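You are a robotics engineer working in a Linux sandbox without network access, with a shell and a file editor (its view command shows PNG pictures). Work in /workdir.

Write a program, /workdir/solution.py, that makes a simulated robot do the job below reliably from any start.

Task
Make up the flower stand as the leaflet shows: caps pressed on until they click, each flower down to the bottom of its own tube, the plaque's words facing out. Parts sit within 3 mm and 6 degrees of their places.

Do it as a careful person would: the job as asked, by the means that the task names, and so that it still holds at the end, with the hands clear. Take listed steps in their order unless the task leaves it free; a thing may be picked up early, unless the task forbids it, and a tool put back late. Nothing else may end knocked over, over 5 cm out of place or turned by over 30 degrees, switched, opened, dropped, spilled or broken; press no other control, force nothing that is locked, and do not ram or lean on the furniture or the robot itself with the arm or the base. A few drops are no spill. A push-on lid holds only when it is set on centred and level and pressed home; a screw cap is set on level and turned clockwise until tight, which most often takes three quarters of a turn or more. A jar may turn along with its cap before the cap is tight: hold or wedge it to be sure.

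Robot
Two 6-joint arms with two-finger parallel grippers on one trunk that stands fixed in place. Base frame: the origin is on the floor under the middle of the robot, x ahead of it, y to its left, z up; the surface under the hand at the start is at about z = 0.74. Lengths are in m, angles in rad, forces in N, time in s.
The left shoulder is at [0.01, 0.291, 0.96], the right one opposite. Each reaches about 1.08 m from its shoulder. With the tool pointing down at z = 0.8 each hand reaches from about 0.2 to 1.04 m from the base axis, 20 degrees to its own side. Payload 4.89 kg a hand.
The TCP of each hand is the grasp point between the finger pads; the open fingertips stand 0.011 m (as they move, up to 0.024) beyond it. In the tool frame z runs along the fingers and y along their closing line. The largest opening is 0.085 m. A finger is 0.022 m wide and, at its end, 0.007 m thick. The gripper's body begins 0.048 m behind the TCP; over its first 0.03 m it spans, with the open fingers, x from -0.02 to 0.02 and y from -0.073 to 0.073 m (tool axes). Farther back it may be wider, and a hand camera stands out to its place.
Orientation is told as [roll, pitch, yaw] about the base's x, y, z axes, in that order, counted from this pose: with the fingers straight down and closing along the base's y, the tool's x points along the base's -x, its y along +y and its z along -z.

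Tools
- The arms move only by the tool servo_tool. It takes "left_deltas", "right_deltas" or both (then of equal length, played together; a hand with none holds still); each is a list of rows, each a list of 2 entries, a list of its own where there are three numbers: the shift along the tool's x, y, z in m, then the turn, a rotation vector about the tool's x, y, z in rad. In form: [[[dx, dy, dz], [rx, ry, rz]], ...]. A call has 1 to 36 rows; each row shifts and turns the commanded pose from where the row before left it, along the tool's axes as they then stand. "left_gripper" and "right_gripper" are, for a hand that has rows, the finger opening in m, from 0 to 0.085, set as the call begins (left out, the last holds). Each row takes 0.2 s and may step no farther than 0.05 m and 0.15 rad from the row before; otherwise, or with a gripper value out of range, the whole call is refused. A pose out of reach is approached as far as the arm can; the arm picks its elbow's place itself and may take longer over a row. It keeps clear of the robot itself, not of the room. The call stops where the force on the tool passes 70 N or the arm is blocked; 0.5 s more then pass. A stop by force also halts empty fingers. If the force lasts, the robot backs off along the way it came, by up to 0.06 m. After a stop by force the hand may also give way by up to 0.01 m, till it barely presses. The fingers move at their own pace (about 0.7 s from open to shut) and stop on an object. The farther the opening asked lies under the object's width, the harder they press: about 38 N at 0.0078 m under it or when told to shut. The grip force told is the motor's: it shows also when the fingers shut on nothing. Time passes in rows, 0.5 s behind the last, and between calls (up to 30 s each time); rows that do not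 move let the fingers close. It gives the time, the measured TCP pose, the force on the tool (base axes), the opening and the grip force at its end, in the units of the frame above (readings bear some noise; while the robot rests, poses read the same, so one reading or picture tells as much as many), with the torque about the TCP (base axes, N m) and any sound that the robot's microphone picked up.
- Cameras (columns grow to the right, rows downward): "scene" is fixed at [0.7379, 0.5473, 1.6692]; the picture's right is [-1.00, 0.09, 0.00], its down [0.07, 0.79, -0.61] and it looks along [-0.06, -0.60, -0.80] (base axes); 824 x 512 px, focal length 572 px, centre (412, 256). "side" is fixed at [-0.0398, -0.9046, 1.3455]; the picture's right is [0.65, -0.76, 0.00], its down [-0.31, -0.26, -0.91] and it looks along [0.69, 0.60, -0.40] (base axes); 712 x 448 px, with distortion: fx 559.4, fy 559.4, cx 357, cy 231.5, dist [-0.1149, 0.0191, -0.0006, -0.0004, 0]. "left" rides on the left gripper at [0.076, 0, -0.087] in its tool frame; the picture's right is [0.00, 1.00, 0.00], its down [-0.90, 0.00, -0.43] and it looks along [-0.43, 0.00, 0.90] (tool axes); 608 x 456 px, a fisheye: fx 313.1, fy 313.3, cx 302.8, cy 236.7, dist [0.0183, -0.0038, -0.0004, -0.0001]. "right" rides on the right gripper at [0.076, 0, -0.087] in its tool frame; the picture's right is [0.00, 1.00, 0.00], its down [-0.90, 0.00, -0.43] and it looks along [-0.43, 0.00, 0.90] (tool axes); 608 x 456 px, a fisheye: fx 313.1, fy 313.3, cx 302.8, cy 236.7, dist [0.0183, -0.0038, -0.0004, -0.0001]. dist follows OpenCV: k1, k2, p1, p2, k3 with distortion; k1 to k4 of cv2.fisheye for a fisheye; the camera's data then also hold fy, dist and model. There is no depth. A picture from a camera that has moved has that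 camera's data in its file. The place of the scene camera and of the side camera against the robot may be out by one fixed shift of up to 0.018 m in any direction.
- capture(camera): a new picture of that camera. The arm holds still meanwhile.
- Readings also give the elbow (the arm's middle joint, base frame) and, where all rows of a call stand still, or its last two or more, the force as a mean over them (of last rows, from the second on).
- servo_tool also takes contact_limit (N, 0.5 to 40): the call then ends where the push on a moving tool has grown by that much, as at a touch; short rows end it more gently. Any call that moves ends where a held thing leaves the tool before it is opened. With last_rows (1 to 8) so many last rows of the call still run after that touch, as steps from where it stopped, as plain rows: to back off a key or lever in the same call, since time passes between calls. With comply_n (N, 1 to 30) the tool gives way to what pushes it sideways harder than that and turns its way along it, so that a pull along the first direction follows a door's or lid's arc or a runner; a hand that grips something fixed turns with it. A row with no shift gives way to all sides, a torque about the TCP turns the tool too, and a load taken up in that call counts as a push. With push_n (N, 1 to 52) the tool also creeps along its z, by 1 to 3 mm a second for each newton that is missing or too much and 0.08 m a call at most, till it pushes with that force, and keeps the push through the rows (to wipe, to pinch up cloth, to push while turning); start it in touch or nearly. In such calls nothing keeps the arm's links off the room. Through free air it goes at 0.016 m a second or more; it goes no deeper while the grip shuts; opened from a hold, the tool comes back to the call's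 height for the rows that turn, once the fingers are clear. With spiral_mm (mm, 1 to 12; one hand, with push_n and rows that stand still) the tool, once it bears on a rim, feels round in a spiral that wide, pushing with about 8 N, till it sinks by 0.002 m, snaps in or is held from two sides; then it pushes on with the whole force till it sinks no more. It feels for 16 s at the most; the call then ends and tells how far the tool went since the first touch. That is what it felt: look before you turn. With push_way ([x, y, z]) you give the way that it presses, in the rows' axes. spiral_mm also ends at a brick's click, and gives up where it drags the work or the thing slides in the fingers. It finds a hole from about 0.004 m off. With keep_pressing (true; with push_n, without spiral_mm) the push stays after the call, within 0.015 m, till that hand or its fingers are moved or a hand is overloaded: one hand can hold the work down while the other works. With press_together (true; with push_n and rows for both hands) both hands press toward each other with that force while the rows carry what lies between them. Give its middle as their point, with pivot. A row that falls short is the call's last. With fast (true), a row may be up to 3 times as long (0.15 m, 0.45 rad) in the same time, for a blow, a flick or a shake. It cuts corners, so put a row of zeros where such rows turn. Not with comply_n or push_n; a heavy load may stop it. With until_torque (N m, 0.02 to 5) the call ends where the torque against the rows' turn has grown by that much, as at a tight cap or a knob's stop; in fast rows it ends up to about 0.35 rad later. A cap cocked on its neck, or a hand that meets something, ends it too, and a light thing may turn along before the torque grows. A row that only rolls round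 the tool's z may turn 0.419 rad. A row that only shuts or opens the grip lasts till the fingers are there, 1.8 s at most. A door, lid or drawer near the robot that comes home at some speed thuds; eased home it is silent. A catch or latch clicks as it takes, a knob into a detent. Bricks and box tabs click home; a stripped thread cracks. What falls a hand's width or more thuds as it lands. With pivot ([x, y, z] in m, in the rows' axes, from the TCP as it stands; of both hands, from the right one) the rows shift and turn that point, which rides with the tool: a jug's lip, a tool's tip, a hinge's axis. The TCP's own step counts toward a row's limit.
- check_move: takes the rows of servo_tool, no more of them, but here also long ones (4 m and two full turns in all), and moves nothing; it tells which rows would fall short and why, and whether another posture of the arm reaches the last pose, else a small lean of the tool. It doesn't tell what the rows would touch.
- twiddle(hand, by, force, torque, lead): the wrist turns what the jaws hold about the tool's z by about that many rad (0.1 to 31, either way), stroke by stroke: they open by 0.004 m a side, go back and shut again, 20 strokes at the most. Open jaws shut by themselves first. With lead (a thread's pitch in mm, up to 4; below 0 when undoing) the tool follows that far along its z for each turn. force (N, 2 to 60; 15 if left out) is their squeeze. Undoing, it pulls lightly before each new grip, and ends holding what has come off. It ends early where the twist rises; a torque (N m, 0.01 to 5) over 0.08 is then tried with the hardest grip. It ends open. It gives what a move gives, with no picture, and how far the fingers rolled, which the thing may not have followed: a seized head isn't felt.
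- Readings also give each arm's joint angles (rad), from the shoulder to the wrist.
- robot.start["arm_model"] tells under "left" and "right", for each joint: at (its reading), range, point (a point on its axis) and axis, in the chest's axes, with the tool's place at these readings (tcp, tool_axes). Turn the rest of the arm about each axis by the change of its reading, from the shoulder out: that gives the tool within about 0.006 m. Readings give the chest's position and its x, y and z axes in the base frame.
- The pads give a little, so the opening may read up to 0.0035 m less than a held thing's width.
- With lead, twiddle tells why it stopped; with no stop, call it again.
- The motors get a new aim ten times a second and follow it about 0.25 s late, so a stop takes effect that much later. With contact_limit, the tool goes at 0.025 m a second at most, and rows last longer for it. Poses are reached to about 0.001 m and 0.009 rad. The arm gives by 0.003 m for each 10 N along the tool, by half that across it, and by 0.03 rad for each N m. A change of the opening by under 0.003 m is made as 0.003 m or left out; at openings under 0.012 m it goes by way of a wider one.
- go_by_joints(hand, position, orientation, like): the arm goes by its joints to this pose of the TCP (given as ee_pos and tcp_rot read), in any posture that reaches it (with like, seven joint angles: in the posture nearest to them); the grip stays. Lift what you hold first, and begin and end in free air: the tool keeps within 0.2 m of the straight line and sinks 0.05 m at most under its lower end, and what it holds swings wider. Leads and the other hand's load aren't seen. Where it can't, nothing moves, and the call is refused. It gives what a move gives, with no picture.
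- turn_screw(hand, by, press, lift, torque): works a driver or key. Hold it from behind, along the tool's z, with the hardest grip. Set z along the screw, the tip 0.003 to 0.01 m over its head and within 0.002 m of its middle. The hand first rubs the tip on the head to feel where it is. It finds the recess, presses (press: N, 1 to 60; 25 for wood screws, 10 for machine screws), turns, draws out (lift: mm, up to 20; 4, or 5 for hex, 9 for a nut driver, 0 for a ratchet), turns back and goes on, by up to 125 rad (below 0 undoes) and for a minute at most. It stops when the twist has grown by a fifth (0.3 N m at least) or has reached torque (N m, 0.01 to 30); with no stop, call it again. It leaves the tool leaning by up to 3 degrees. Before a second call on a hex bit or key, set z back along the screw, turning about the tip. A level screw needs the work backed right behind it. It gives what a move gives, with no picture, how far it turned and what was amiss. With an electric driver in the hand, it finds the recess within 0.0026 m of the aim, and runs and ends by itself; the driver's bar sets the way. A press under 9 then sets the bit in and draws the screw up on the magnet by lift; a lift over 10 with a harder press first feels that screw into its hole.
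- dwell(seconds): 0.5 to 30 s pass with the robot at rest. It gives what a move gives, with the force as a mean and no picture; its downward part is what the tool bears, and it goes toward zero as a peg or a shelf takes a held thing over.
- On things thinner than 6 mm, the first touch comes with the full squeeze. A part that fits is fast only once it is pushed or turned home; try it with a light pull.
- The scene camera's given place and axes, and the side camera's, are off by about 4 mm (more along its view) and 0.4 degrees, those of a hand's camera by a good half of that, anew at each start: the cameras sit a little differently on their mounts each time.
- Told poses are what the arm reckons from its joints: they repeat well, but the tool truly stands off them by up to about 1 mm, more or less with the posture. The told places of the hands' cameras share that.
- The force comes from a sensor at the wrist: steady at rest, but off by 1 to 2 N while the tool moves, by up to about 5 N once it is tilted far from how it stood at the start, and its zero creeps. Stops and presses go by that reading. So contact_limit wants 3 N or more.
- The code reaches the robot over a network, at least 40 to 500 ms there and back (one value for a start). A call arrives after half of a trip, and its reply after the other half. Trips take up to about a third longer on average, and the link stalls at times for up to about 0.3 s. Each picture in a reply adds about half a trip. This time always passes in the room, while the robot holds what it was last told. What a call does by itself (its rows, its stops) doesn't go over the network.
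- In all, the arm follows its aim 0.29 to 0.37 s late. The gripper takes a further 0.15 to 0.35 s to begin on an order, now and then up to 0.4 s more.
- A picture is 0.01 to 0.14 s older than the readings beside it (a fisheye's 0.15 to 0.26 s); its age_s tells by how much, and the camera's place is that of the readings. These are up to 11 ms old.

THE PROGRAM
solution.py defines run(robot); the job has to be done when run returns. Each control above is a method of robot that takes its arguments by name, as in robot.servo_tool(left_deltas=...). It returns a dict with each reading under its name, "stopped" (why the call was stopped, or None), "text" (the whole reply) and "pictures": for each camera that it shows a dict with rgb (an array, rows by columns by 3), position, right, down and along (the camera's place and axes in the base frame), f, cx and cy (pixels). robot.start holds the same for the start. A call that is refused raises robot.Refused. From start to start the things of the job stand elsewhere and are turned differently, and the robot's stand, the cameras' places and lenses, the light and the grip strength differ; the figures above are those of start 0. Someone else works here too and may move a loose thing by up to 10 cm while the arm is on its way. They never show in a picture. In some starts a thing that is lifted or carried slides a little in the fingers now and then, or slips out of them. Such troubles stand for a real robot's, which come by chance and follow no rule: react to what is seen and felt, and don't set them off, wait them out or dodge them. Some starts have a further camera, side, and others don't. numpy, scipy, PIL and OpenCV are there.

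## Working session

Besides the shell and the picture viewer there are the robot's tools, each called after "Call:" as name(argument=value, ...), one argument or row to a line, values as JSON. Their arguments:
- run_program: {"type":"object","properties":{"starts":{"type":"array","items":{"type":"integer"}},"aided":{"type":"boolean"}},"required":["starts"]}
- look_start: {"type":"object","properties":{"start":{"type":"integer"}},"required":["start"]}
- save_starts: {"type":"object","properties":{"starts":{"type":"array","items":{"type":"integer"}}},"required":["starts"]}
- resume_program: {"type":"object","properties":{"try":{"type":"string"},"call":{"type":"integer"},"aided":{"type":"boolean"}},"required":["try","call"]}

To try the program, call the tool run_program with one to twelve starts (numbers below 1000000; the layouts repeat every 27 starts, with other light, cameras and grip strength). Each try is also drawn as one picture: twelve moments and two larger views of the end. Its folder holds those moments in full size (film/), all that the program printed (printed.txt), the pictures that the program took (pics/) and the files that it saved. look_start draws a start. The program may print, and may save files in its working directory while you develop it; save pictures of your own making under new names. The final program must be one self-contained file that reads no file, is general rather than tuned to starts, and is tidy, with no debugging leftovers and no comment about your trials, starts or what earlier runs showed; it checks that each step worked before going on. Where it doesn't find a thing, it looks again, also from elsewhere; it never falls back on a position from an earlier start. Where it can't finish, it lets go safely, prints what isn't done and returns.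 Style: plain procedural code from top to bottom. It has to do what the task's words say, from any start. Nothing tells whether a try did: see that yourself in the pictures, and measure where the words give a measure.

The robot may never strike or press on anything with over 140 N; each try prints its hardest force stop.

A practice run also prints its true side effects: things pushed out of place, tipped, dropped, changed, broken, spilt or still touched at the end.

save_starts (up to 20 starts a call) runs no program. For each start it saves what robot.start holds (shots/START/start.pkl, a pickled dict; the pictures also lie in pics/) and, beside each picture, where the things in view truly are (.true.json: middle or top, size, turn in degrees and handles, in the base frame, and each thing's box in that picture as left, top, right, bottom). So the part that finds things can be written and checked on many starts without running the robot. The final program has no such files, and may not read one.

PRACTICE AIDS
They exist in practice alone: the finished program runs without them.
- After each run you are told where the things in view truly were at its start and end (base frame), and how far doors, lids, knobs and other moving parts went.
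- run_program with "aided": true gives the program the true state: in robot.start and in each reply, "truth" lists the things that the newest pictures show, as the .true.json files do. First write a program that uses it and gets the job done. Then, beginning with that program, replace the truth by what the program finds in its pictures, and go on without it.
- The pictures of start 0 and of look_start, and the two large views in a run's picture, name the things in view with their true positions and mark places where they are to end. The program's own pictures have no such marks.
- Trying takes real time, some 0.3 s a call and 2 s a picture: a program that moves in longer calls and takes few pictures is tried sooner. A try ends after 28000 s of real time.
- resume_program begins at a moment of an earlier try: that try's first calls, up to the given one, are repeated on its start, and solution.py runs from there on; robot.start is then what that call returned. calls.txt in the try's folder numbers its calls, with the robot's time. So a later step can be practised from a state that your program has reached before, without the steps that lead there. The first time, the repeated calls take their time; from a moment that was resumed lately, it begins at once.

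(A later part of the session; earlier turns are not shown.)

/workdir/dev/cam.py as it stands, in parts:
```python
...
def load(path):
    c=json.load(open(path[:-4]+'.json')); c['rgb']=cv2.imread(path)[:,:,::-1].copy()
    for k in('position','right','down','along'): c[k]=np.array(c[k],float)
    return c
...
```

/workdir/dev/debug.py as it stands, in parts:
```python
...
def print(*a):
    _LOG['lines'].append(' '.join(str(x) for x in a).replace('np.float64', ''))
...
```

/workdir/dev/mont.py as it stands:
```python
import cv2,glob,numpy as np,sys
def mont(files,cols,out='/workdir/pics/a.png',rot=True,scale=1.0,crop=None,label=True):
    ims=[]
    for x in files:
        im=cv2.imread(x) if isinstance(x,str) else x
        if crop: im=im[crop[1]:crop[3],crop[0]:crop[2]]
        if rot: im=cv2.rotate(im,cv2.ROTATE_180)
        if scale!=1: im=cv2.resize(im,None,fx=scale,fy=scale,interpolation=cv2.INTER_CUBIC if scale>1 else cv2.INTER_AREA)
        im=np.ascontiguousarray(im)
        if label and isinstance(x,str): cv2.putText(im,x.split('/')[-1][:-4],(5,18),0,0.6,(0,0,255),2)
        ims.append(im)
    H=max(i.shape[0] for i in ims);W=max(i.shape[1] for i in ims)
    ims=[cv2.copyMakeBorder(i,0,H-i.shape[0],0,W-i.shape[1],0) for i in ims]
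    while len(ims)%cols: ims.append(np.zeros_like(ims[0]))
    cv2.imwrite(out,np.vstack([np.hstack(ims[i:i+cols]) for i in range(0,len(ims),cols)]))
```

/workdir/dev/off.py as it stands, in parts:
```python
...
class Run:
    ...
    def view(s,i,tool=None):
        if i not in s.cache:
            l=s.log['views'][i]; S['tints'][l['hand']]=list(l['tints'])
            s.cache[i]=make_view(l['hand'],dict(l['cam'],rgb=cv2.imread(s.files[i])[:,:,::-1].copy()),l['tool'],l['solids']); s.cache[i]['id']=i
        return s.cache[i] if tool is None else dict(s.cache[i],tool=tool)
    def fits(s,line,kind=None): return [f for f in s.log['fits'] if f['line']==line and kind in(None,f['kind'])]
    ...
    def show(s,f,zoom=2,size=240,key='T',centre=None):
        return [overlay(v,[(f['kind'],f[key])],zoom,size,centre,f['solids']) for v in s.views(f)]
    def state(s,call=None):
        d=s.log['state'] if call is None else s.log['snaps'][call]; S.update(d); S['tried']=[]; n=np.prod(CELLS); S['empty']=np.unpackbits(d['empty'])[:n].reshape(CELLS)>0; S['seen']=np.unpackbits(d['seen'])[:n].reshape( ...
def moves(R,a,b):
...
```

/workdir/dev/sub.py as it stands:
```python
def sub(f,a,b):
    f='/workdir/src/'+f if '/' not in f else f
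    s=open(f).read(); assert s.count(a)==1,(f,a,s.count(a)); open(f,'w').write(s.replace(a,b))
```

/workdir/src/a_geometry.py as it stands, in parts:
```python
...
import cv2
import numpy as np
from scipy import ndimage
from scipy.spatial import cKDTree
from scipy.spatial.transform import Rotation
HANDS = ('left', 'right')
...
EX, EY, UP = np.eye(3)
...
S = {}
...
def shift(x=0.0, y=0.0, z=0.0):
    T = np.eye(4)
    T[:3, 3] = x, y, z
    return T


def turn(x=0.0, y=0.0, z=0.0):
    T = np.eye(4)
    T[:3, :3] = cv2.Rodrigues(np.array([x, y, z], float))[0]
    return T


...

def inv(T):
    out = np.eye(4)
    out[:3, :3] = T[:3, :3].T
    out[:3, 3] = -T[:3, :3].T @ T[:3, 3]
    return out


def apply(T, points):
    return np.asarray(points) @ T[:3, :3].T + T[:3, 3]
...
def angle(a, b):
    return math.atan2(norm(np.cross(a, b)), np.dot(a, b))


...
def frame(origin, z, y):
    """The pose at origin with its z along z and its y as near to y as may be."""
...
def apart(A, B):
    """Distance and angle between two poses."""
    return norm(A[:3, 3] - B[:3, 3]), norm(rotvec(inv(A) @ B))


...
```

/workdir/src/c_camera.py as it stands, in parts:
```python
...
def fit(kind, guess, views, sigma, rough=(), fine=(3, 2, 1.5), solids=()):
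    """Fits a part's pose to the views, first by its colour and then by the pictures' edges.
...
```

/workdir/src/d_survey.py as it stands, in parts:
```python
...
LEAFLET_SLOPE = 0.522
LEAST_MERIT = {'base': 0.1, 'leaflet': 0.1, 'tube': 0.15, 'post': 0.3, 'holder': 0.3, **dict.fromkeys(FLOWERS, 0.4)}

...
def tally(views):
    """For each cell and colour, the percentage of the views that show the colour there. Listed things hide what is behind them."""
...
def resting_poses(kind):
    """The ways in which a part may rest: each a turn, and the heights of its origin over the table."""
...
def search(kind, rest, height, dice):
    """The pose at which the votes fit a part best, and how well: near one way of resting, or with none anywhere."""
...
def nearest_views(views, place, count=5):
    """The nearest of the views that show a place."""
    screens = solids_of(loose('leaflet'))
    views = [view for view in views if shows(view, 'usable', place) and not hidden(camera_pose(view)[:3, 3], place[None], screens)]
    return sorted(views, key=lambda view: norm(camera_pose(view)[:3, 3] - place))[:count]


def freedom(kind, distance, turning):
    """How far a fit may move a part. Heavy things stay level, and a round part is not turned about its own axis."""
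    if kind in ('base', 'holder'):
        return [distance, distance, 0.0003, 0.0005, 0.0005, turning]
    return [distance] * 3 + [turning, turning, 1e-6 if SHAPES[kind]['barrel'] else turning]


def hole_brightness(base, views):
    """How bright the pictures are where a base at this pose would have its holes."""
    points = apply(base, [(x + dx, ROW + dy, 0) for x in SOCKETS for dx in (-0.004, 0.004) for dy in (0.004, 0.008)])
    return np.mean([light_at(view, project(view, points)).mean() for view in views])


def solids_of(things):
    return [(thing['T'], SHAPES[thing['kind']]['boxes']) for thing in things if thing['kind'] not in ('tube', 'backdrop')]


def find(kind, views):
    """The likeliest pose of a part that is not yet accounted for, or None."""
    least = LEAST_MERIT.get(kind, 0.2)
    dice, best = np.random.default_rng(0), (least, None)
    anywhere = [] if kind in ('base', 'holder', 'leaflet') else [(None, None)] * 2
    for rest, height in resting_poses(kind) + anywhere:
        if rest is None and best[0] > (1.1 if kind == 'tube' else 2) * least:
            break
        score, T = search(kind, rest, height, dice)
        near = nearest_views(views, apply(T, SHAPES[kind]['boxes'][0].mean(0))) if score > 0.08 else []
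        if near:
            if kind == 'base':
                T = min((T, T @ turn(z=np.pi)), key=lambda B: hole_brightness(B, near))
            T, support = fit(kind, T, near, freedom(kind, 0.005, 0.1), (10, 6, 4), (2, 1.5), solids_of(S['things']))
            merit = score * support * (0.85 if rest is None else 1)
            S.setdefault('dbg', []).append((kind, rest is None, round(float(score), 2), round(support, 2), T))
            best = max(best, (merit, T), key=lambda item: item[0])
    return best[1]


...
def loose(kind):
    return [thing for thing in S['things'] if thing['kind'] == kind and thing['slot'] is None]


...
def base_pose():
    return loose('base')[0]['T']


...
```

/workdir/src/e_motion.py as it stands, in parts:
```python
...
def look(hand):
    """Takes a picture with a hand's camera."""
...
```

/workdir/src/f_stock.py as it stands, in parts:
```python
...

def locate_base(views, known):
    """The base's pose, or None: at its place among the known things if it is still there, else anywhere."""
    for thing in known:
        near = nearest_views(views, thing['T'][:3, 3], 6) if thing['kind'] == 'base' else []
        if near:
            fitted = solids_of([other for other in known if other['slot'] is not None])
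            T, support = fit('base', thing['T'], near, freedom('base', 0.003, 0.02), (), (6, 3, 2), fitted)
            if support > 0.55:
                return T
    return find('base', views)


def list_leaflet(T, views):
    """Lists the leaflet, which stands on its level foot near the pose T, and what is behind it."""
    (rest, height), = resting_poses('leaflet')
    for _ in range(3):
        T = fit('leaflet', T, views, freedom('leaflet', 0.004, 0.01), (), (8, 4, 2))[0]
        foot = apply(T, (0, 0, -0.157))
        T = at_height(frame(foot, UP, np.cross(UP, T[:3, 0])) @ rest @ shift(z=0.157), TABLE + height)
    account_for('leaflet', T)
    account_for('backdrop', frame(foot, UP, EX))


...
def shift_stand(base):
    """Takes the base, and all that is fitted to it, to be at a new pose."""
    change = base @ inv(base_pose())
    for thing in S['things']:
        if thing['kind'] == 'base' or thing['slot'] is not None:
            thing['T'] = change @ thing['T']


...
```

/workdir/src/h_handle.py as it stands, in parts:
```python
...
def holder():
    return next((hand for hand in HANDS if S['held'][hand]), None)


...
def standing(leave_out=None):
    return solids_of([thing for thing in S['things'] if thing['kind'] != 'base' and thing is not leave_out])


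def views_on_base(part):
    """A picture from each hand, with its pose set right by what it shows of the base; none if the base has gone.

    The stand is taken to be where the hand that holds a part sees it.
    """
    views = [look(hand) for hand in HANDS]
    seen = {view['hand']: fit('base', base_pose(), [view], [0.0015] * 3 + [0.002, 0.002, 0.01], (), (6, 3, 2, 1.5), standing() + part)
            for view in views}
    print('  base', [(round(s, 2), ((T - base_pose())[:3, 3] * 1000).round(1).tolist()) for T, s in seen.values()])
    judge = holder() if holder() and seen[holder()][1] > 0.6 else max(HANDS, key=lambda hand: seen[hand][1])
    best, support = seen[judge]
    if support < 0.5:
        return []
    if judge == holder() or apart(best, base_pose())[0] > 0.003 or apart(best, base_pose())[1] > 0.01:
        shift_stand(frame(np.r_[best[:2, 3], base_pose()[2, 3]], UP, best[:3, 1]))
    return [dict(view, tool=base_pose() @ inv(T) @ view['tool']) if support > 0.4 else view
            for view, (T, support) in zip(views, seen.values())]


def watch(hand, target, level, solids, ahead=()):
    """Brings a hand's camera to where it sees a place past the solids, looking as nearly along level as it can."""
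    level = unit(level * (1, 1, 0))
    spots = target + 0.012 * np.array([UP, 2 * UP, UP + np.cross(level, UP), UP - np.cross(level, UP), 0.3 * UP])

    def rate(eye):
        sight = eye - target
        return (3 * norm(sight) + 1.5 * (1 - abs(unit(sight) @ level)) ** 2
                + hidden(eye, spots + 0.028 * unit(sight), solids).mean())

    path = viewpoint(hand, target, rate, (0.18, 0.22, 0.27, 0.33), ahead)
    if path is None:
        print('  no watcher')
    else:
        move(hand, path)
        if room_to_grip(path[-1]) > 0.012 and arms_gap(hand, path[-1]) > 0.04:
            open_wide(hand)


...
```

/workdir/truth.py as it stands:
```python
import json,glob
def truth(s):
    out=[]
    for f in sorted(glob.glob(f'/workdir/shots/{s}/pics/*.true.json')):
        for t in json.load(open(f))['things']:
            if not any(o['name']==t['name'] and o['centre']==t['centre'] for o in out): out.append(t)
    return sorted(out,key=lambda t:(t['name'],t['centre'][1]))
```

```bash
cd /workdir; cat > /tmp/a.py <<'EOF'
exec(open('/workdir/dev/off.py').read())
R=Run('042_start66')
for f in R.log['fits']:
    if f['kind']=='base' and f['line']>=183: print(f['line'],round(f['support'],2),f['T'][:3,3]*1e3,np.degrees(np.arctan2(f['T'][1,0],f['T'][0,0])).round(2),(f['T'][2,:2]*1e3),len(f['views']))
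ims=[]
for l in (213,220,230):
    for f in R.fits(l,'base'): ims+=R.show(f,1.2,None)
mont(ims,2)
moves(R,213,238)
EOF
python /tmp/a.py
```

```text
183 0.83 [704.06 -86.03 765.27] -85.01 [ 0.41 -0.01] 1
183 0.9 [703.95 -86.26 763.09] -84.98 [-0.19 -0.5 ] 1
185 0.83 [703.55 -86.02 765.48] -85.03 [0.35 0.23] 1
185 0.93 [704.24 -86.25 762.92] -84.96 [-0.08 -0.26] 1
190 0.8 [703.6  -86.05 765.39] -85.03 [0.3  0.23] 1
190 0.86 [704.32 -86.33 763.03] -84.94 [-0.04 -0.59] 1
198 0.87 [703.72 -86.73 765.03] -85.05 [ 0.17 -0.28] 1
198 0.96 [704.03 -86.6  762.84] -85.07 [0.19 0.01] 1
200 0.8 [703.82 -86.82 765.35] -85.05 [ 0.21 -0.37] 1
200 0.96 [704.08 -87.1  763.08] -85.06 [ 0.19 -0.  ] 1
205 0.86 [703.7  -86.97 765.45] -85.08 [ 0.14 -0.28] 1
205 0.96 [704.04 -86.96 763.23] -85.03 [ 0.07 -0.01] 1
213 0.78 [704.07 -86.68 765.03] -85.03 [0.21 0.35] 1
213 0.91 [703.77 -86.52 763.95] -84.9 [-0.01 -0.44] 1
215 0.78 [704.15 -86.32 764.75] -85.1 [0.31 0.35] 1
215 0.82 [703.58 -86.28 764.56] -84.92 [0.08 0.6 ] 1
220 0.8 [704.37 -85.91 765.01] -85.06 [0.25 0.33] 1
220 0.89 [703.24 -86.41 764.98] -84.97 [ 0.06 -0.23] 1
225 0.68 [704.99 -87.22 765.12] -84.99 [0.38 0.4 ] 1
225 0.94 [703.07 -86.76 766.24] -85.03 [-0.02 -0.36] 1
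230 0.65 [705.64 -87.07 763.91] -85.02 [0.09 0.37] 1
230 0.85 [701.8  -87.74 767.78] -84.97 [ 0.17 -0.17] 1
235 0.63 [698.91 -88.04 765.17] -85.09 [ 0.1 -0. ] 1
235 0.37 [700.37 -87.29 763.74] -84.97 [ 0.01 -0.36] 1
242 0.62 [696.4  -90.18 763.42] -84.96 [ 0.   -0.05] 6
249 0.45 [695.86 -90.77 763.62] -84.97 [ 0.04 -0.16] 1
249 0.0 [696.4  -90.18 763.42] -84.96 [ 0.   -0.05] 1
252 0.7 [696.84 -91.92 763.5 ] -84.9 [ 0.   -0.07] 4
256 0.0 [696.84 -91.92 763.5 ] -85.11 [ 0.   -0.07] 6
256 0.35 [704.35 -90.23 763.89] -84.98 [-0.05 -0.01] 5
257 0.0 [696.84 -91.92 763.5 ] -85.11 [ 0.   -0.07] 6
257 0.4 [704.57 -92.47 763.79] -84.99 [-0.06 -0.01] 5
260 0.0 [704.57 -92.47 763.79] -84.99 [-0.06 -0.01] 6
260 0.32 [ 707.04 -119.66  764.01] -84.98 [0.27 0.  ] 5
261 0.0 [704.57 -92.47 763.79] -84.99 [-0.06 -0.01] 6
261 0.39 [704.52 -92.89 764.05] -85.0 [-0.06  0.  ] 5
262 0.0 [704.57 -92.47 763.79] -84.99 [-0.06 -0.01] 6
262 0.4 [704.66 -93.54 763.9 ] -84.99 [-0.06 -0.01] 5
264 0.0 [704.66 -93.54 763.9 ] -84.99 [-0.06 -0.01] 6
264 0.33 [704.4  -88.42 764.08] 95.0 [-0.39 -0.03] 5
624 L213 r 15 [ 715.1 -117.1  909.5] miss [ 0.7 -0.1 -1.3] [ 0.  2. -3.] F [-0.2, 1.1, -0.4] w16.3  
626 L213 l 28 [771.8 -16.3 988. ] miss [-0.4  0.7 -0.6] [-6. -2. -4.] F [-0.3, 1.8, 1.2] w85.0  
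629 L215 r 2 [ 715.  -117.   909.6] miss [ 0.3  0.  -1.2] [-2.  2. -0.] F [0.0, 0.8, 0.1] w16.3  
630 L215 r 4 [ 715.2 -116.8  892.1] miss [ 0.5  0.2 -1.5] [-2.  2. -0.] F [0.5, 1.2, 0.1] w29.1 {'contact_limit': 5} 
633 L218 r 2 [ 713.  -116.5  892.4] miss [ 0.  -0.  -1.1] [-2.  2. -0.] F [0.8, 1.3, 0.3] w30.1  
634 L218 r 5 [ 713.9 -116.6  888.7] miss [ 0.9 -0.1 10.1] [-2.  2. -0.] F [-0.2, 0.6, 0.7] w30.1 {'contact_limit': 4} stopped in row 4 (right hand): the force on the tool changed by as much as was asked; the commanded pose now lies on the row's line, as far along as t
635 L219 r 4 [ 714.4 -116.5  888.7] miss [ 1.4 -0.  11.2] [-0.  2. -0.] F [0.2, 0.8, 1.3] w30.1 {'contact_limit': 7} stopped in row 4 (right hand): the force on the tool changed by as much as was asked; the commanded pose now lies on the row's line, as far along as t
636 L220 r 2 [ 713.2 -116.3  889.9] miss [ 0.2  0.2 -0.8] [-2.  2. -0.] F [0.1, 0.6, -0.7] w30.1  
637 L220 r 1 [ 713.2 -116.1  894.1] miss [ 0.2  0.4 -0.4] [-2.  2. -0.] F [-0.7, 1.0, -0.9] w30.1 {'contact_limit': 6} 
640 L223 r 2 [ 712.3 -116.1  894.2] miss [ 0.8 -0.2 -0.6] [-2. -1. -0.] F [0.7, 1.2, -0.2] w30.1  
641 L223 r 3 [ 711.4 -116.   894.1] miss [-0.1 -0.1 -0.7] [-1.  3. -2.] F [0.0, 0.8, -0.7] w30.1  
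642 L223 r 6 [ 712.3 -115.7  888.6] miss [0.8 0.2 9. ] [-1.  3. -2.] F [-0.2, 1.3, 1.5] w30.1 {'contact_limit': 4} stopped in row 5 (right hand): the force on the tool changed by as much as was asked; the commanded pose now lies on the row's line, as far along as t
643 L224 r 4 [ 712.9 -115.7  888.7] miss [1.4 0.2 9.9] [-2. -1. -0.] F [0.0, 1.4, 1.9] w30.1 {'contact_limit': 7} stopped in row 4 (right hand): the force on the tool changed by as much as was asked; the commanded pose now lies on the row's line, as far along as t
644 L225 r 2 [ 711.3 -115.8  890.6] miss [-0.2  0.1 -0.1] [-2. -1. -2.] F [1.1, 0.5, -0.2] w30.1  
645 L225 r 2 [ 711.6 -115.7  895.5] miss [ 0.1  0.2 -0.3] [-2.  0. -0.] F [1.3, 0.3, -1.0] w30.1 {'contact_limit': 6} 
648 L228 r 2 [ 710.4 -117.6  896.4] miss [ 0.6 -0.2 -0.3] [ 2.  5. -0.] F [0.2, 0.9, -0.5] w30.1  
649 L228 r 3 [ 710.  -117.4  896.3] miss [ 0.2  0.  -0.4] [ 2.  5. -0.] F [-0.4, 0.7, -0.7] w30.1  
650 L228 r 6 [ 710.6 -116.8  888.7] miss [0.8 0.6 7.7] [ 2.  5. -0.] F [-0.1, 1.0, 0.6] w30.1 {'contact_limit': 4} stopped in row 6 (right hand): the force on the tool changed by as much as was asked; the commanded pose now lies on the row's line, as far along as t
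651 L229 r 3 [ 710.8 -116.6  888.7] miss [1.  0.8 8. ] [ 2.  5. -0.] F [0.0, 1.4, 0.5] w30.1 {'contact_limit': 7} stopped in row 3 (right hand): the force on the tool changed by as much as was asked; the commanded pose now lies on the row's line, as far along as t
652 L230 r 2 [ 709.7 -116.4  890.6] miss [-0.1  1.  -0.1] [ 2.  6. -0.] F [0.6, 0.7, -0.3] w30.1  
653 L230 r 2 [ 709.7 -116.4  897. ] miss [-0.1  1.  -0.7] [ 2.  6. -0.] F [-0.4, 0.8, -0.5] w30.1 {'contact_limit': 6} 
656 L233 r 2 [ 702.5 -116.1  895.9] miss [-0.6  0.7 -0.1] [-1. -3. -0.] F [0.3, 0.8, 0.1] w30.1  
657 L233 r 3 [ 704.1 -117.1  896. ] miss [ 1.  -0.3 -0. ] [ 2.  6. -3.] F [0.7, 0.7, -1.1] w30.1  
658 L233 r 3 [ 703.2 -116.7  895.7] miss [ 0.1  0.1 -0.3] [-2. -5.  5.] F [0.4, 0.5, -0.4] w30.1  
659 L233 r 3 [ 702.7 -117.   896. ] miss [-0.4 -0.2 -0. ] [1. 1. 5.] F [0.4, 1.3, -0.6] w30.1  
660 L233 r 3 [ 703.6 -116.4  896.5] miss [0.5 0.4 0.5] [-1. -3.  2.] F [1.2, 1.2, -0.8] w30.1  
661 L233 r 3 [ 702.7 -116.6  895.8] miss [-0.4  0.2 -0.2] [-3. -3. -2.] F [-0.4, 0.0, -0.2] w30.1  
662 L233 r 3 [ 702.8 -116.9  896. ] miss [-0.3 -0.1 -0. ] [-3. -3. -2.] F [0.9, 0.4, -1.2] w30.1  
663 L233 r 6 [ 702.7 -116.9  888.3] miss [-0.4 -0.1  8.3] [-2. -1. -2.] F [0.0, 0.0, 0.8] w30.1 {'contact_limit': 4} stopped in row 5 (right hand): the force on the tool changed by as much as was asked; the commanded pose now lies on the row's line, as far along as t
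664 L234 r 3 [ 703.2 -116.8  888.2] miss [0.1 0.  8.2] [-2. -3. -2.] F [0.4, 0.4, 1.8] w30.1 {'contact_limit': 7} stopped in row 3 (right hand): the force on the tool changed by as much as was asked; the commanded pose now lies on the row's line, as far along as t
665 L235 r 2 [ 703.1 -116.8  890. ] miss [ 0.   0.  -0.2] [-2. -1. -2.] F [0.7, 0.9, -0.7] w30.1  
666 L235 r 2 [ 703.2 -116.6  896.9] miss [ 0.1  0.2 -0.1] [-2. -3. -2.] F [-0.3, 1.0, -0.6] w30.1 {'contact_limit': 6} 
669 L238 r 2 [ 709.1 -115.4  888.4] miss [0.7 0.3 5.4] [ 0. -4.  0.] F [-1.1, -0.6, 11.0] w30.1  
```

View /workdir/pics/a.png

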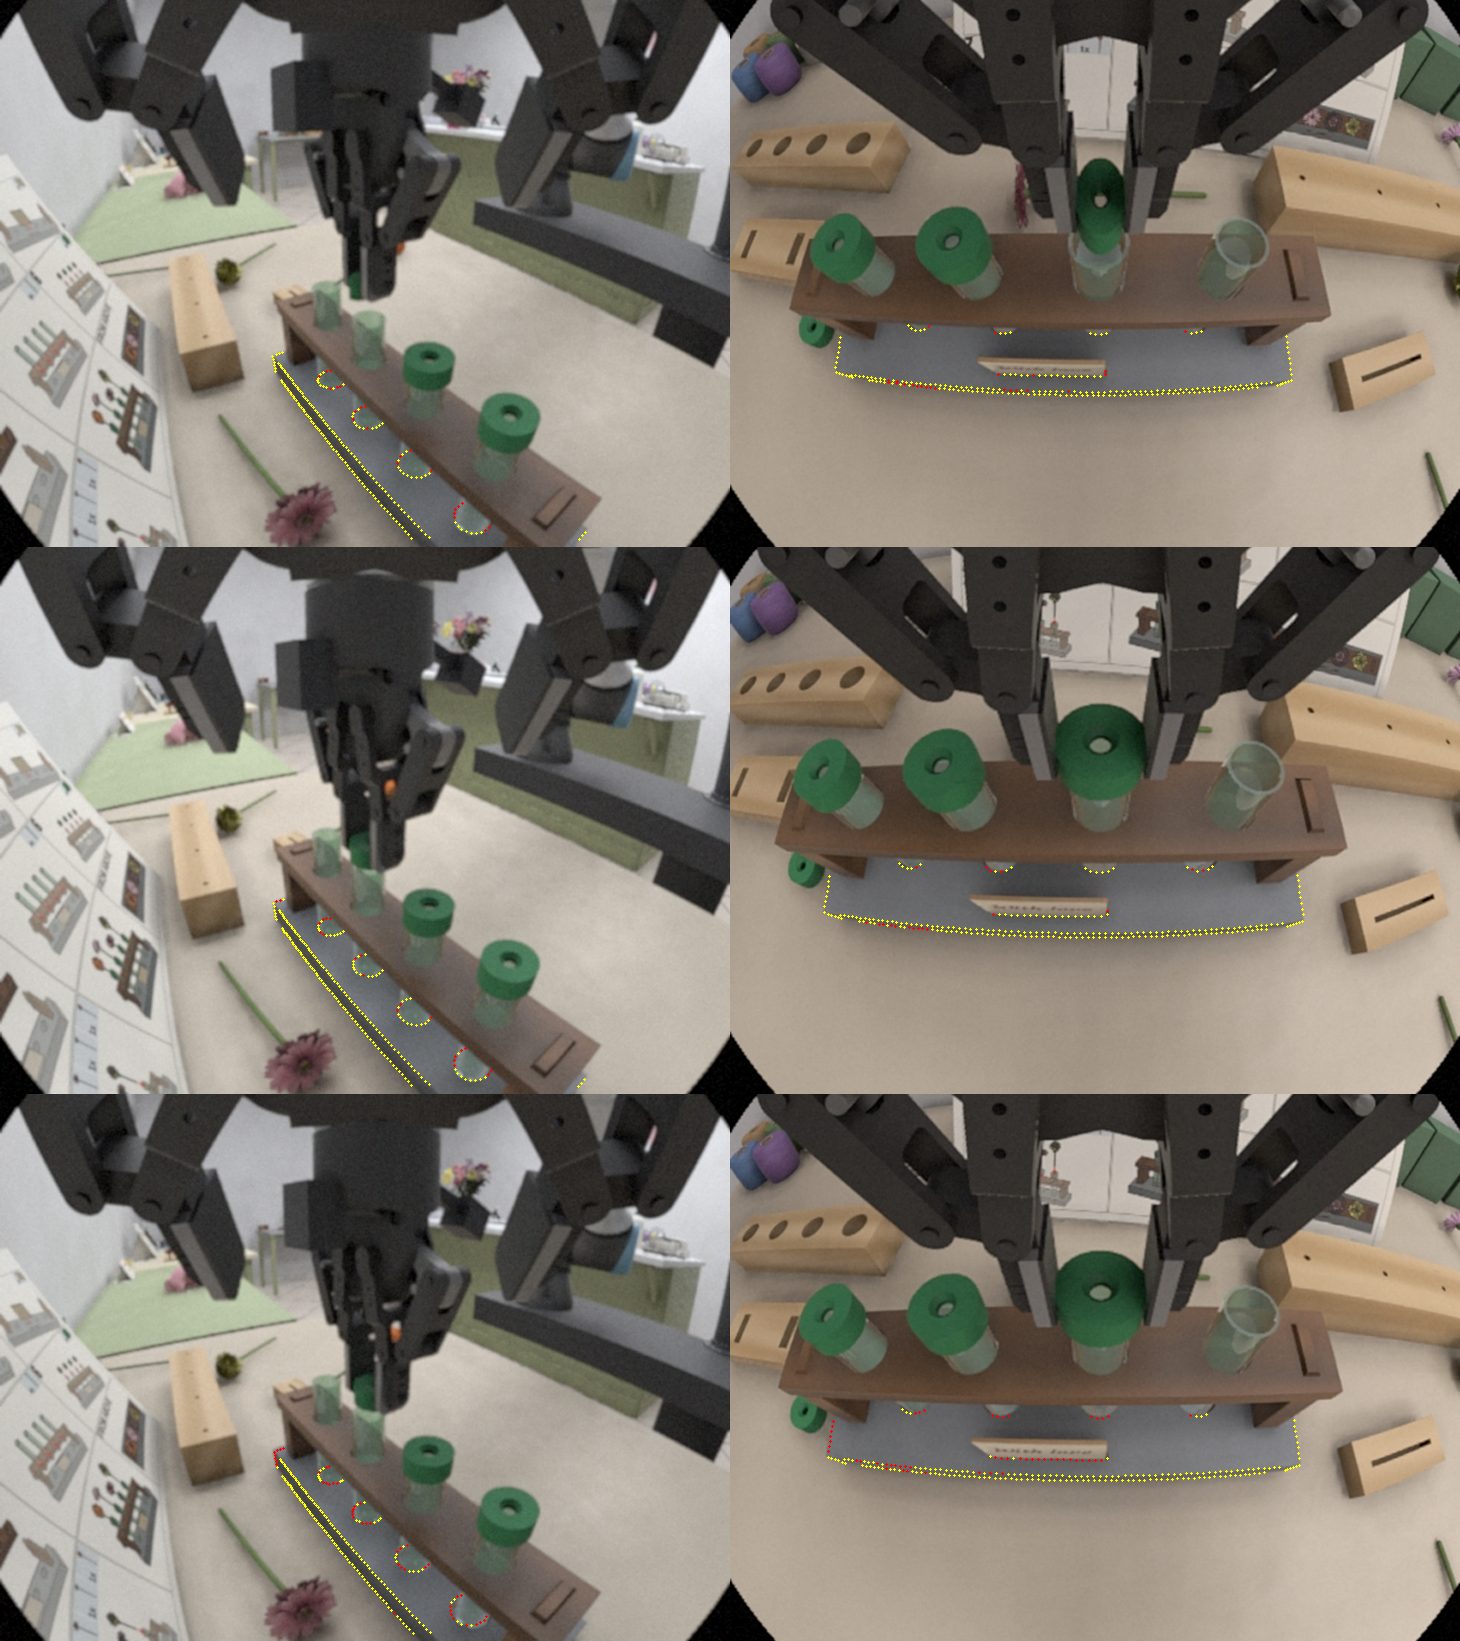

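```bash
cd /workdir; cat > /tmp/e.py <<'EOF'
exec(open('/workdir/dev/sub.py').read())
s=open('/workdir/src/f_stock.py').read()
a=s.index('def locate_base'); b=s.index('def list_leaflet')
s=s[:a]+'''def locate_base(views, known):
    """The base's pose, or None. It is sought at its place among the known things and anywhere, both ways round."""
    guesses = [thing['T'] for thing in known if thing['kind'] == 'base']
    fitted = [dict(thing, T=inv(guesses[0]) @ thing['T']) for thing in known if thing['slot'] is not None]
    T = search('base', *resting_poses('base')[0], np.random.default_rng(0))[1]
    near = [] if T is None else nearest_views(views, T[:3, 3], 6)
    if near:
        T = fit('base', T, near, freedom('base', 0.005, 0.1), (10, 6, 4), ())[0]
        guesses += [T @ turn(z=a) @ shift(x, y) for a in (0, np.pi) for x in (0, -0.01, 0.01, -0.02, 0.02) for y in (0, -0.008)]
    best = (0.45, None)
    for T in guesses:
        near = nearest_views(views, T[:3, 3], 6)
        if near and best[0] < 0.8:
            solids = solids_of([dict(thing, T=T @ thing['T']) for thing in fitted])
            T, support = fit('base', T, near, freedom('base', 0.004, 0.03), (), (8, 5, 3, 2), solids)
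            best = max(best, (support, T), key=lambda item: item[0])
    print('  base found', round(best[0], 2))
    return best[1]


'''+s[b:]
open('/workdir/src/f_stock.py','w').write(s)
s=open('/workdir/src/d_survey.py').read()
a=s.index('def hole_brightness'); b=s.index('def solids_of')
s=s[:a]+s[b:]
open('/workdir/src/d_survey.py','w').write(s)
sub('d_survey.py', """            if kind == 'base':
                T = min((T, T @ turn(z=np.pi)), key=lambda B: hole_brightness(B, near))
""", "")
sub('d_survey.py', "if kind in ('base', 'holder', 'leaflet') else", "if kind in ('holder', 'leaflet') else")
sub('d_survey.py', "LEAST_MERIT = {'base': 0.1, ", "LEAST_MERIT = {")
s=open('/workdir/src/h_handle.py').read()
a=s.index('def views_on_base'); b=s.index('def watch')
s=s[:a]+'''def views_on_base(part):
    """A picture from each hand, with its pose set right by what it shows of the base; none if the base has gone."""
    views, solids = [look(hand) for hand in HANDS], standing() + part
    seen = [fit('base', base_pose(), [view], [0.0015] * 3 + [0.002, 0.002, 0.01], (), (6, 3, 2, 1.5), solids) for view in views]
    print('  base', [(round(s, 2), ((T - base_pose())[:3, 3] * 1000).round(1).tolist()) for T, s in seen])
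    good = [view for view, (_, support) in zip(views, seen) if support > 0.5]
    if not good:
        return []
    base = fit('base', base_pose(), good, freedom('base', 0.002, 0.01), (), (6, 3, 2), solids)[0]
    base = frame(np.r_[base[:2, 3], base_pose()[2, 3]], UP, base[:3, 1])
    if apart(base, base_pose())[0] > 0.0015 or apart(base, base_pose())[1] > 0.006:
        print('  stand moved', ((base - base_pose())[:3, 3] * 1000).round(1))
        shift_stand(base)
    return [dict(view, tool=base_pose() @ inv(T) @ view['tool']) if support > 0.4 else view for view, (T, support) in zip(views, seen)]


'''+s[b:]
open('/workdir/src/h_handle.py','w').write(s)
EOF
python /tmp/e.py; cat > /tmp/a.py <<'EOF'
exec(open('/workdir/dev/off.py').read())
import re
def tb(run):
    try: t=[x for x in truth(int(run.split('start')[1])%27) if 'base' in x['name']][0]
    except Exception as e: t=None
    return t
for run in sorted(glob.glob('/workdir/runs/04[12]_start*')):
    R=Run(run.split('/')[-1]); S['mount']={h:np.eye(4) for h in HANDS}
    V=[R.view(i) for i in range(12)]; S['things']=[]; tally(V); t0=time.time()
    T=locate_base(V,[])
    ref=[t for t in R.log['state']['things'] if t['kind']=='base'][0]['T']
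    print(run[-11:],(T-ref)[:3,3]*1e3,np.degrees(apart(T,ref)[1]).round(1),round(time.time()-t0,1))
R=Run('042_start66')
for line,call in ((242,601),(256,741),(252,741),(260,741),(264,741)):
    R.state(call); known=S['things']; ids=[i for i,v in enumerate(R.log['views']) if v['line']==line][-12:]
    V=[R.view(i) for i in ids]; S['things']=loose('leaflet'); tally(V); T=locate_base(V,known); print(line,len(V),T[:3,3]*1e3,np.degrees(np.arctan2(T[1,0],T[0,0])))
    base=[t for t in known if t['kind']=='base'][0]['T']; C=shift(0.05,0.07,0)@base@turn(z=0.1)@inv(base)
    T=locate_base(V,[dict(t,T=C@t['T']) for t in known]); print('   moved',T[:3,3]*1e3,np.degrees(np.arctan2(T[1,0],T[0,0])))
EOF
python /tmp/a.py
```

```text
  base found 0.84
041_start28 [-0.6  -0.56 -1.62] 0.0 1.6
  base found 0.83
041_start29 [ 1.01  0.95 -3.38] 0.0 2.0
  base found 0.88
041_start35 [-3.59  1.76  1.03] 0.3 1.8
  base found 0.9
041_start37 [ 0.74 -0.58  0.57] 0.3 1.9
  base found 1.0
041_start39 [-0.51 -0.55 -0.84] 0.0 1.9
  base found 0.79
041_start41 [-0.59 -4.48 -1.19] 0.1 3.4
  base found 0.92
041_start42 [-1.42  1.73 -1.06] 0.1 1.9
  base found 0.82
041_start45 [1.8  1.91 0.46] 0.2 1.9
  base found 0.84
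042_start43 [1.17 1.21 0.36] 0.1 0.3
  base found 0.79
042_start46 [ 0.58 -0.37 -0.32] 0.1 3.2
  base found 0.83
042_start47 [-1.11 -3.3  -2.59] 0.1 1.7
  base found 0.81
042_start48 [0.7  0.06 2.6 ] 0.1 1.7
  base found 0.81
042_start49 [-4.93 -3.03  0.45] 0.1 1.7
  base found 0.99
042_start50 [-4.37 -0.51  0.07] 0.1 1.9
  base found 0.91
042_start62 [ 0.45 -1.02 -1.08] 0.1 1.7
  base found 0.94
042_start66 [-2.45  3.65 -0.52] 0.1 1.9
  base found 0.96
242 12 [704.1  -86.87 763.7 ] -84.96604301844776
  base found 0.8
   moved [704.11 -86.95 763.95] 95.04742143794321
  base found 0.45Traceback (most recent call last):
  File "/tmp/a.py", line 16, in <module>
    V=[R.view(i) for i in ids]; S['things']=loose('leaflet'); tally(V); T=locate_base(V,known); print(line,len(V),T[:3,3]*1e3,np.degrees(np.arctan2(T[1,0],T[0,0])))
                                                                                                                  ~^^^^^^
TypeError: 'NoneType' object is not subscriptable
```

```bash
cd /workdir; cat > /tmp/b.py <<'EOF'
exec(open('/workdir/dev/off.py').read())
R=Run('042_start66')
seen=set()
for f in R.log['fits']:
    if f['kind']=='base' and f['line'] not in seen:
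        seen.add(f['line']); G=f['guess'][:3,:3]; print(f['line'],'%.1e'%np.abs(G.T@G-np.eye(3)).max(),end=' | ')
print()
for run in sorted(glob.glob('/workdir/runs/04[12]_start*')):
    st=pickle.load(open(run+'/log.pkl','rb'))['state']
    e=lambda T:np.abs(T[:3,:3].T@T[:3,:3]-np.eye(3)).max()
    print(run[-11:],'things %.1e'%max(e(t['T']) for t in st['things']),'aim %.1e'%max(e(T) for T in st['aim'].values()),'mount %.1e'%max(e(T) for T in st['mount'].values()))
EOF
python /tmp/b.py
```

```text
0 4.0e-12 | 1 4.0e-12 | 8 4.0e-12 | 10 1.2e-11 | 13 2.8e-11 | 22 2.8e-11 | 24 6.0e-11 | 27 1.2e-10 | 35 1.2e-10 | 37 2.5e-10 | 40 5.1e-10 | 49 5.1e-10 | 56 5.1e-10 | 58 1.0e-09 | 61 2.0e-09 | 69 2.0e-09 | 72 4.1e-09 | 78 8.2e-09 | 87 8.2e-09 | 90 1.6e-08 | 98 3.3e-08 | 106 3.3e-08 | 109 6.6e-08 | 115 1.3e-07 | 123 1.3e-07 | 126 2.6e-07 | 131 5.2e-07 | 136 1.0e-06 | 141 2.1e-06 | 146 4.2e-06 | 151 8.4e-06 | 156 1.7e-05 | 162 3.4e-05 | 164 1.0e-04 | 167 2.0e-04 | 173 4.0e-04 | 175 4.0e-04 | 183 4.0e-04 | 185 8.0e-04 | 190 1.6e-03 | 198 1.6e-03 | 200 3.2e-03 | 205 6.4e-03 | 213 6.4e-03 | 215 1.3e-02 | 220 2.5e-02 | 225 5.0e-02 | 230 9.8e-02 | 235 1.9e-01 | 242 3.4e-01 | 249 3.4e-01 | 252 3.4e-01 | 256 7.1e-01 | 257 7.1e-01 | 260 4.0e-12 | 261 4.0e-12 | 262 4.0e-12 | 264 4.0e-12 | 
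041_start28 things 6.8e-11 aim 6.8e-12 mount 9.1e-11
041_start29 things 4.0e-12 aim 7.1e-12 mount 9.1e-11
041_start35 things 5.2e-11 aim 0.0e+00 mount 9.1e-11
041_start37 things 2.0e-11 aim 7.1e-12 mount 9.1e-11
041_start39 things 1.7e-09 aim 0.0e+00 mount 9.1e-11
041_start41 things 1.0e-10 aim 9.0e-12 mount 9.1e-11
041_start42 things 4.0e-12 aim 6.8e-12 mount 9.1e-11
041_start45 things 1.2e-11 aim 7.0e-12 mount 9.1e-11
042_start43 things 2.1e-03 aim 7.6e-12 mount 9.1e-11
042_start46 things 2.1e-03 aim 6.5e-12 mount 9.1e-11
042_start47 things 5.4e-04 aim 7.2e-12 mount 9.1e-11
042_start48 things 5.4e-04 aim 7.8e-12 mount 9.1e-11
042_start49 things 5.4e-04 aim 7.1e-12 mount 9.1e-11
042_start50 things 1.7e-02 aim 7.7e-12 mount 9.1e-11
042_start62 things 1.3e-04 aim 7.8e-12 mount 9.1e-11
042_start66 things 9.6e-01 aim 6.7e-12 mount 9.1e-11
```

```bash
cd /workdir; cat > dev/stats.py <<'EOF'
import sys,glob,re,collections
for pat in sys.argv[1:]:
    st=collections.defaultdict(list)
    for f in sorted(glob.glob('/workdir/runs/'+pat+'*/log.txt')):
        kind=None; n=0
        for l in open(f).read().split('\n')+['0 FILL 0 end']:
            w=l.split()
            if len(w)>1 and w[1]=='FILL':
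                if kind: st[kind].append(max(0,n-1))
                kind=w[3] if w[3] in('post','plaque','rail','tube','cap') else 'flower'; n=0; done=False
            elif len(w)>1 and w[1]=='seated' or len(w)>1 and w[1]=='bloom' or len(w)>1 and w[1]=='TROUBLE': done=True
            elif len(w)>1 and w[1]=='base' and w[2].startswith('[') and kind and not done: n+=1
    print(pat)
    for k,v in st.items(): print('  ',k,sorted(collections.Counter(v).items()))
EOF
python dev/stats.py 041 042
```

```text
041
   post [(0, 1), (2, 16)]
   plaque [(0, 6), (2, 7), (6, 1), (7, 1)]
   rail [(0, 8), (2, 6)]
   tube [(2, 18), (3, 5), (5, 1)]
   cap [(0, 1), (2, 24)]
   flower [(0, 8), (1, 11), (2, 9), (3, 3)]
042
   post [(0, 4), (2, 16), (7, 2)]
   plaque [(2, 8)]
   rail [(0, 2), (2, 8)]
   tube [(2, 24), (3, 8), (7, 1)]
   cap [(0, 2), (2, 30), (5, 1)]
   flower [(1, 15), (2, 10), (3, 3)]
```

```bash
cd /workdir; cat > /tmp/e.py <<'EOF'
exec(open('/workdir/dev/sub.py').read())
s=open('/workdir/src/h_handle.py').read()
a=s.index('def views_on_base'); b=s.index('def watch')
s=s[:a]+'''def views_on_base(part):
    """A picture from each hand, with its pose set right by what it shows of the base; none if the base has gone.

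    The stand is taken to be where the hand that holds a part sees it.
    """
    views = [look(hand) for hand in HANDS]
    seen = {view['hand']: fit('base', base_pose(), [view], [0.0015] * 3 + [0.002, 0.002, 0.01], (), (6, 3, 2, 1.5), standing() + part)
            for view in views}
    print('  base', [(round(s, 2), ((T - base_pose())[:3, 3] * 1000).round(1).tolist()) for T, s in seen.values()])
    judge = holder() if holder() and seen[holder()][1] > 0.6 else max(HANDS, key=lambda hand: seen[hand][1])
    best, support = seen[judge]
    if support < 0.5:
        return []
    if judge == holder() or apart(best, base_pose())[0] > 0.003 or apart(best, base_pose())[1] > 0.01:
        shift_stand(frame(np.r_[best[:2, 3], base_pose()[2, 3]], UP, best[:3, 1]))
    return [dict(view, tool=base_pose() @ inv(T) @ view['tool']) if support > 0.4 else view
            for view, (T, support) in zip(views, seen.values())]


'''+s[b:]
open('/workdir/src/h_handle.py','w').write(s)
sub('a_geometry.py', '''def inv(T):
    out = np.eye(4)
    out[:3, :3] = T[:3, :3].T
    out[:3, 3] = -T[:3, :3].T @ T[:3, 3]
    return out


''', '')
sub('a_geometry.py', "import numpy as np\n", "import numpy as np\nfrom numpy.linalg import inv\n")
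sub('f_stock.py', '''    """The base's pose, or None. It is sought at its place among the known things and anywhere, both ways round."""''',
 '''    """The base's pose, or None. It is sought at its place among the known things and anywhere; a bare base both ways round."""''')
sub('f_stock.py', '''        guesses += [T @ turn(z=a) @ shift(x, y) for a in (0, np.pi) for x in (0, -0.01, 0.01, -0.02, 0.02) for y in (0, -0.008)]
''', '''        ways = [P for P in (T, T @ turn(z=np.pi)) if not fitted or P[:3, 0] @ guesses[0][:3, 0] > 0]
        guesses += [P @ shift(x, y) for P in ways for x in (0, -0.01, 0.01, -0.02, 0.02) for y in (0, -0.008)]
''')
sub('f_stock.py', "if near and best[0] < 0.8:", "if near and (best[0] < 0.8 or not known):")
EOF
python /tmp/e.py; cat > /tmp/a.py <<'EOF'
exec(open('/workdir/dev/off.py').read())
_fit=fit; L=[]
def fit(kind,*a,**k):
    T,s=_fit(kind,*a,**k); L.append((T,s)); return T,s
for run in sorted(glob.glob('/workdir/runs/04[12]_start*')):
    R=Run(run.split('/')[-1]); S['mount']={h:np.eye(4) for h in HANDS}
    V=[R.view(i) for i in range(12)]; S['things']=[]; tally(V); L.clear()
    T=locate_base(V,[])
    ref=[t for t in R.log['state']['things'] if t['kind']=='base'][0]['T']
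    print(run[-11:],(T-ref)[:3,3]*1e3,np.degrees(angle(T[:3,0],ref[:3,0])).round(1),'reversed best',max(s for P,s in L[1:] if P[:3,0]@ref[:3,0]<0).round(2))
R=Run('042_start66')
for line,call in ((242,367),(256,367),(252,367),(260,367),(264,367)):
    R.state(call); known=S['things']; ids=[i for i,v in enumerate(R.log['views']) if v['line']==line][-12:]
    V=[R.view(i) for i in ids]; S['things']=loose('leaflet'); tally(V); T=locate_base(V,known); print(line,len(V),T[:3,3]*1e3,np.degrees(np.arctan2(T[1,0],T[0,0])))
    base=[t for t in known if t['kind']=='base'][0]['T']; C=shift(0.05,0.07,0)@base@turn(z=0.1)@inv(base)
    T=locate_base(V,[dict(t,T=C@t['T']) for t in known]); print('   moved',T[:3,3]*1e3,np.degrees(np.arctan2(T[1,0],T[0,0])))
EOF
python /tmp/a.py | paste - - 
```

```text
  base found 0.84	041_start28 [-0.6  -0.56 -1.62] 0.0 reversed best 0.57
  base found 0.83	041_start29 [ 1.    0.95 -3.37] 0.0 reversed best 0.58
  base found 0.88	041_start35 [-3.59  1.76  1.03] 0.3 reversed best 0.62
  base found 0.9	041_start37 [ 0.74 -0.57  0.57] 0.3 reversed best 0.62
  base found 1.0	041_start39 [-0.51 -0.57 -0.82] 0.0 reversed best 0.65
  base found 0.79	041_start41 [-0.59 -4.48 -1.19] 0.1 reversed best 0.55
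  base found 0.93	041_start42 [-1.41  1.75 -1.07] 0.1 reversed best 0.64
  base found 0.91	041_start45 [1.94 1.53 0.31] 0.3 reversed best 0.57
  base found 0.85	042_start43 [1.17 1.22 0.37] 0.1 reversed best 0.52
  base found 0.79	042_start46 [ 0.58 -0.37 -0.32] 0.1 reversed best 0.5
  base found 0.84	042_start47 [-1.15 -3.3  -2.55] 0.2 reversed best 0.56
  base found 0.81	042_start48 [0.7  0.05 2.6 ] 0.1 reversed best 0.51
  base found 0.86	042_start49 [-4.94 -3.01  0.46] 0.1 reversed best 0.55
  base found 0.99	042_start50 [-4.37 -0.51  0.07] 0.1 reversed best 0.64
  base found 0.91	042_start62 [ 0.45 -1.03 -1.07] 0.1 reversed best 0.61
  base found 0.94	042_start66 [-2.45  3.64 -0.53] 0.1 reversed best 0.63
  base found 0.96	242 12 [704.15 -86.83 763.84] -84.96504651217184
  base found 0.94	   moved [704.12 -86.84 764.04] -84.9652960287667
  base found 0.96	256 12 [704.05 -86.74 763.99] -84.988945796309
  base found 0.93	   moved [704.02 -86.75 764.19] -84.98820616658178
  base found 0.91	252 4 [704.47 -87.01 764.24] -84.97601641224867
  base found 0.54	   moved [705.38 -97.71 764.34] -84.97384972472952
  base found 0.75	260 6 [701.74 -92.49 764.07] -84.5766700029851
  base found 0.45	Traceback (most recent call last):
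  File "/tmp/a.py", line 16, in <module>
    T=locate_base(V,[dict(t,T=C@t['T']) for t in known]); print('   moved',T[:3,3]*1e3,np.degrees(np.arctan2(T[1,0],T[0,0])))
                                                                           ~^^^^^^
TypeError: 'NoneType' object is not subscriptable
```

```bash
cd /workdir; cat > /tmp/b.py <<'EOF'
exec(open('/workdir/dev/off.py').read())
for run in sorted(glob.glob('/workdir/runs/04[12]_start*')):
    L=pickle.load(open(run+'/log.pkl','rb'))
    z=[f['T'][2,3]*1e3 for f in L['fits'] if f['kind']=='base' and len(f['views'])==1 and f['support']>0.8]
    st=L['snaps'][min(L['snaps'])]; T=[t for t in st['things'] if t['kind']=='base'][0]['T']
    print(run[-11:],round(T[2,3]*1e3,1),T[2,:2]*1e3,'single views',np.percentile(z,[10,50,90]), [round(f['T'][2,3]*1e3,1) for f in L['fits'] if f['kind']=='base' and len(f['views'])>1][:3])
EOF
python /tmp/b.py
```

```text
041_start28 764.0 [-0.21 -0.08] single views [763.8  764.27 764.81] [np.float64(764.0), np.float64(763.8), np.float64(764.0)]
041_start29 763.6 [-0.17  0.03] single views [763.37 763.78 764.04] [np.float64(764.3), np.float64(763.4), np.float64(763.6)]
041_start35 764.9 [-0.2  -0.05] single views [763.48 764.69 766.01] [np.float64(765.7), np.float64(765.5), np.float64(764.9)]
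041_start37 763.2 [ 0.33 -0.12] single views [762.67 763.28 763.98] [np.float64(763.9), np.float64(763.5), np.float64(763.2)]
041_start39 762.5 [ 0.01 -0.07] single views [762.71 763.05 763.25] [np.float64(762.5), np.float64(762.7), np.float64(762.5)]
041_start41 764.3 [ 0.53 -0.05] single views [763.78 764.46 765.12] [np.float64(763.6), np.float64(763.4), np.float64(764.2)]
041_start42 763.9 [-0.57 -0.04] single views [763.67 764.04 764.68] [np.float64(763.7), np.float64(763.5), np.float64(763.9)]
041_start45 762.6 [-0.29 -0.16] single views [762.48 762.79 763.3 ] [np.float64(763.6), np.float64(763.7), np.float64(762.6)]
042_start43 765.5 [ 0.11 -0.08] single views [764.48 765.12 766.2 ] [np.float64(765.6), np.float64(765.3), np.float64(765.5)]
042_start46 763.7 [ 0.02 -0.1 ] single views [763.18 763.75 764.39] [np.float64(764.4), np.float64(763.9), np.float64(763.7)]
042_start47 763.6 [ 0.22 -0.12] single views [763.5  764.14 764.97] [np.float64(762.5), np.float64(762.5), np.float64(763.6)]
042_start48 764.7 [-0.27  0.16] single views [763.73 764.35 764.89] [np.float64(765.0), np.float64(765.5), np.float64(764.7)]
042_start49 765.9 [-0.11 -0.11] single views [764.63 765.42 766.32] [np.float64(766.0), np.float64(766.2), np.float64(765.9)]
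042_start50 764.3 [-0.32 -0.11] single views [763.81 764.56 765.15] [np.float64(764.7), np.float64(764.9), np.float64(764.3)]
042_start62 763.5 [-0.   -0.02] single views [763.35 763.79 764.15] [np.float64(762.9), np.float64(763.1), np.float64(763.5)]
042_start66 763.9 [-0.29 -0.18] single views [763.15 763.88 765.14] [np.float64(763.9), np.float64(763.9), np.float64(763.9)]
```

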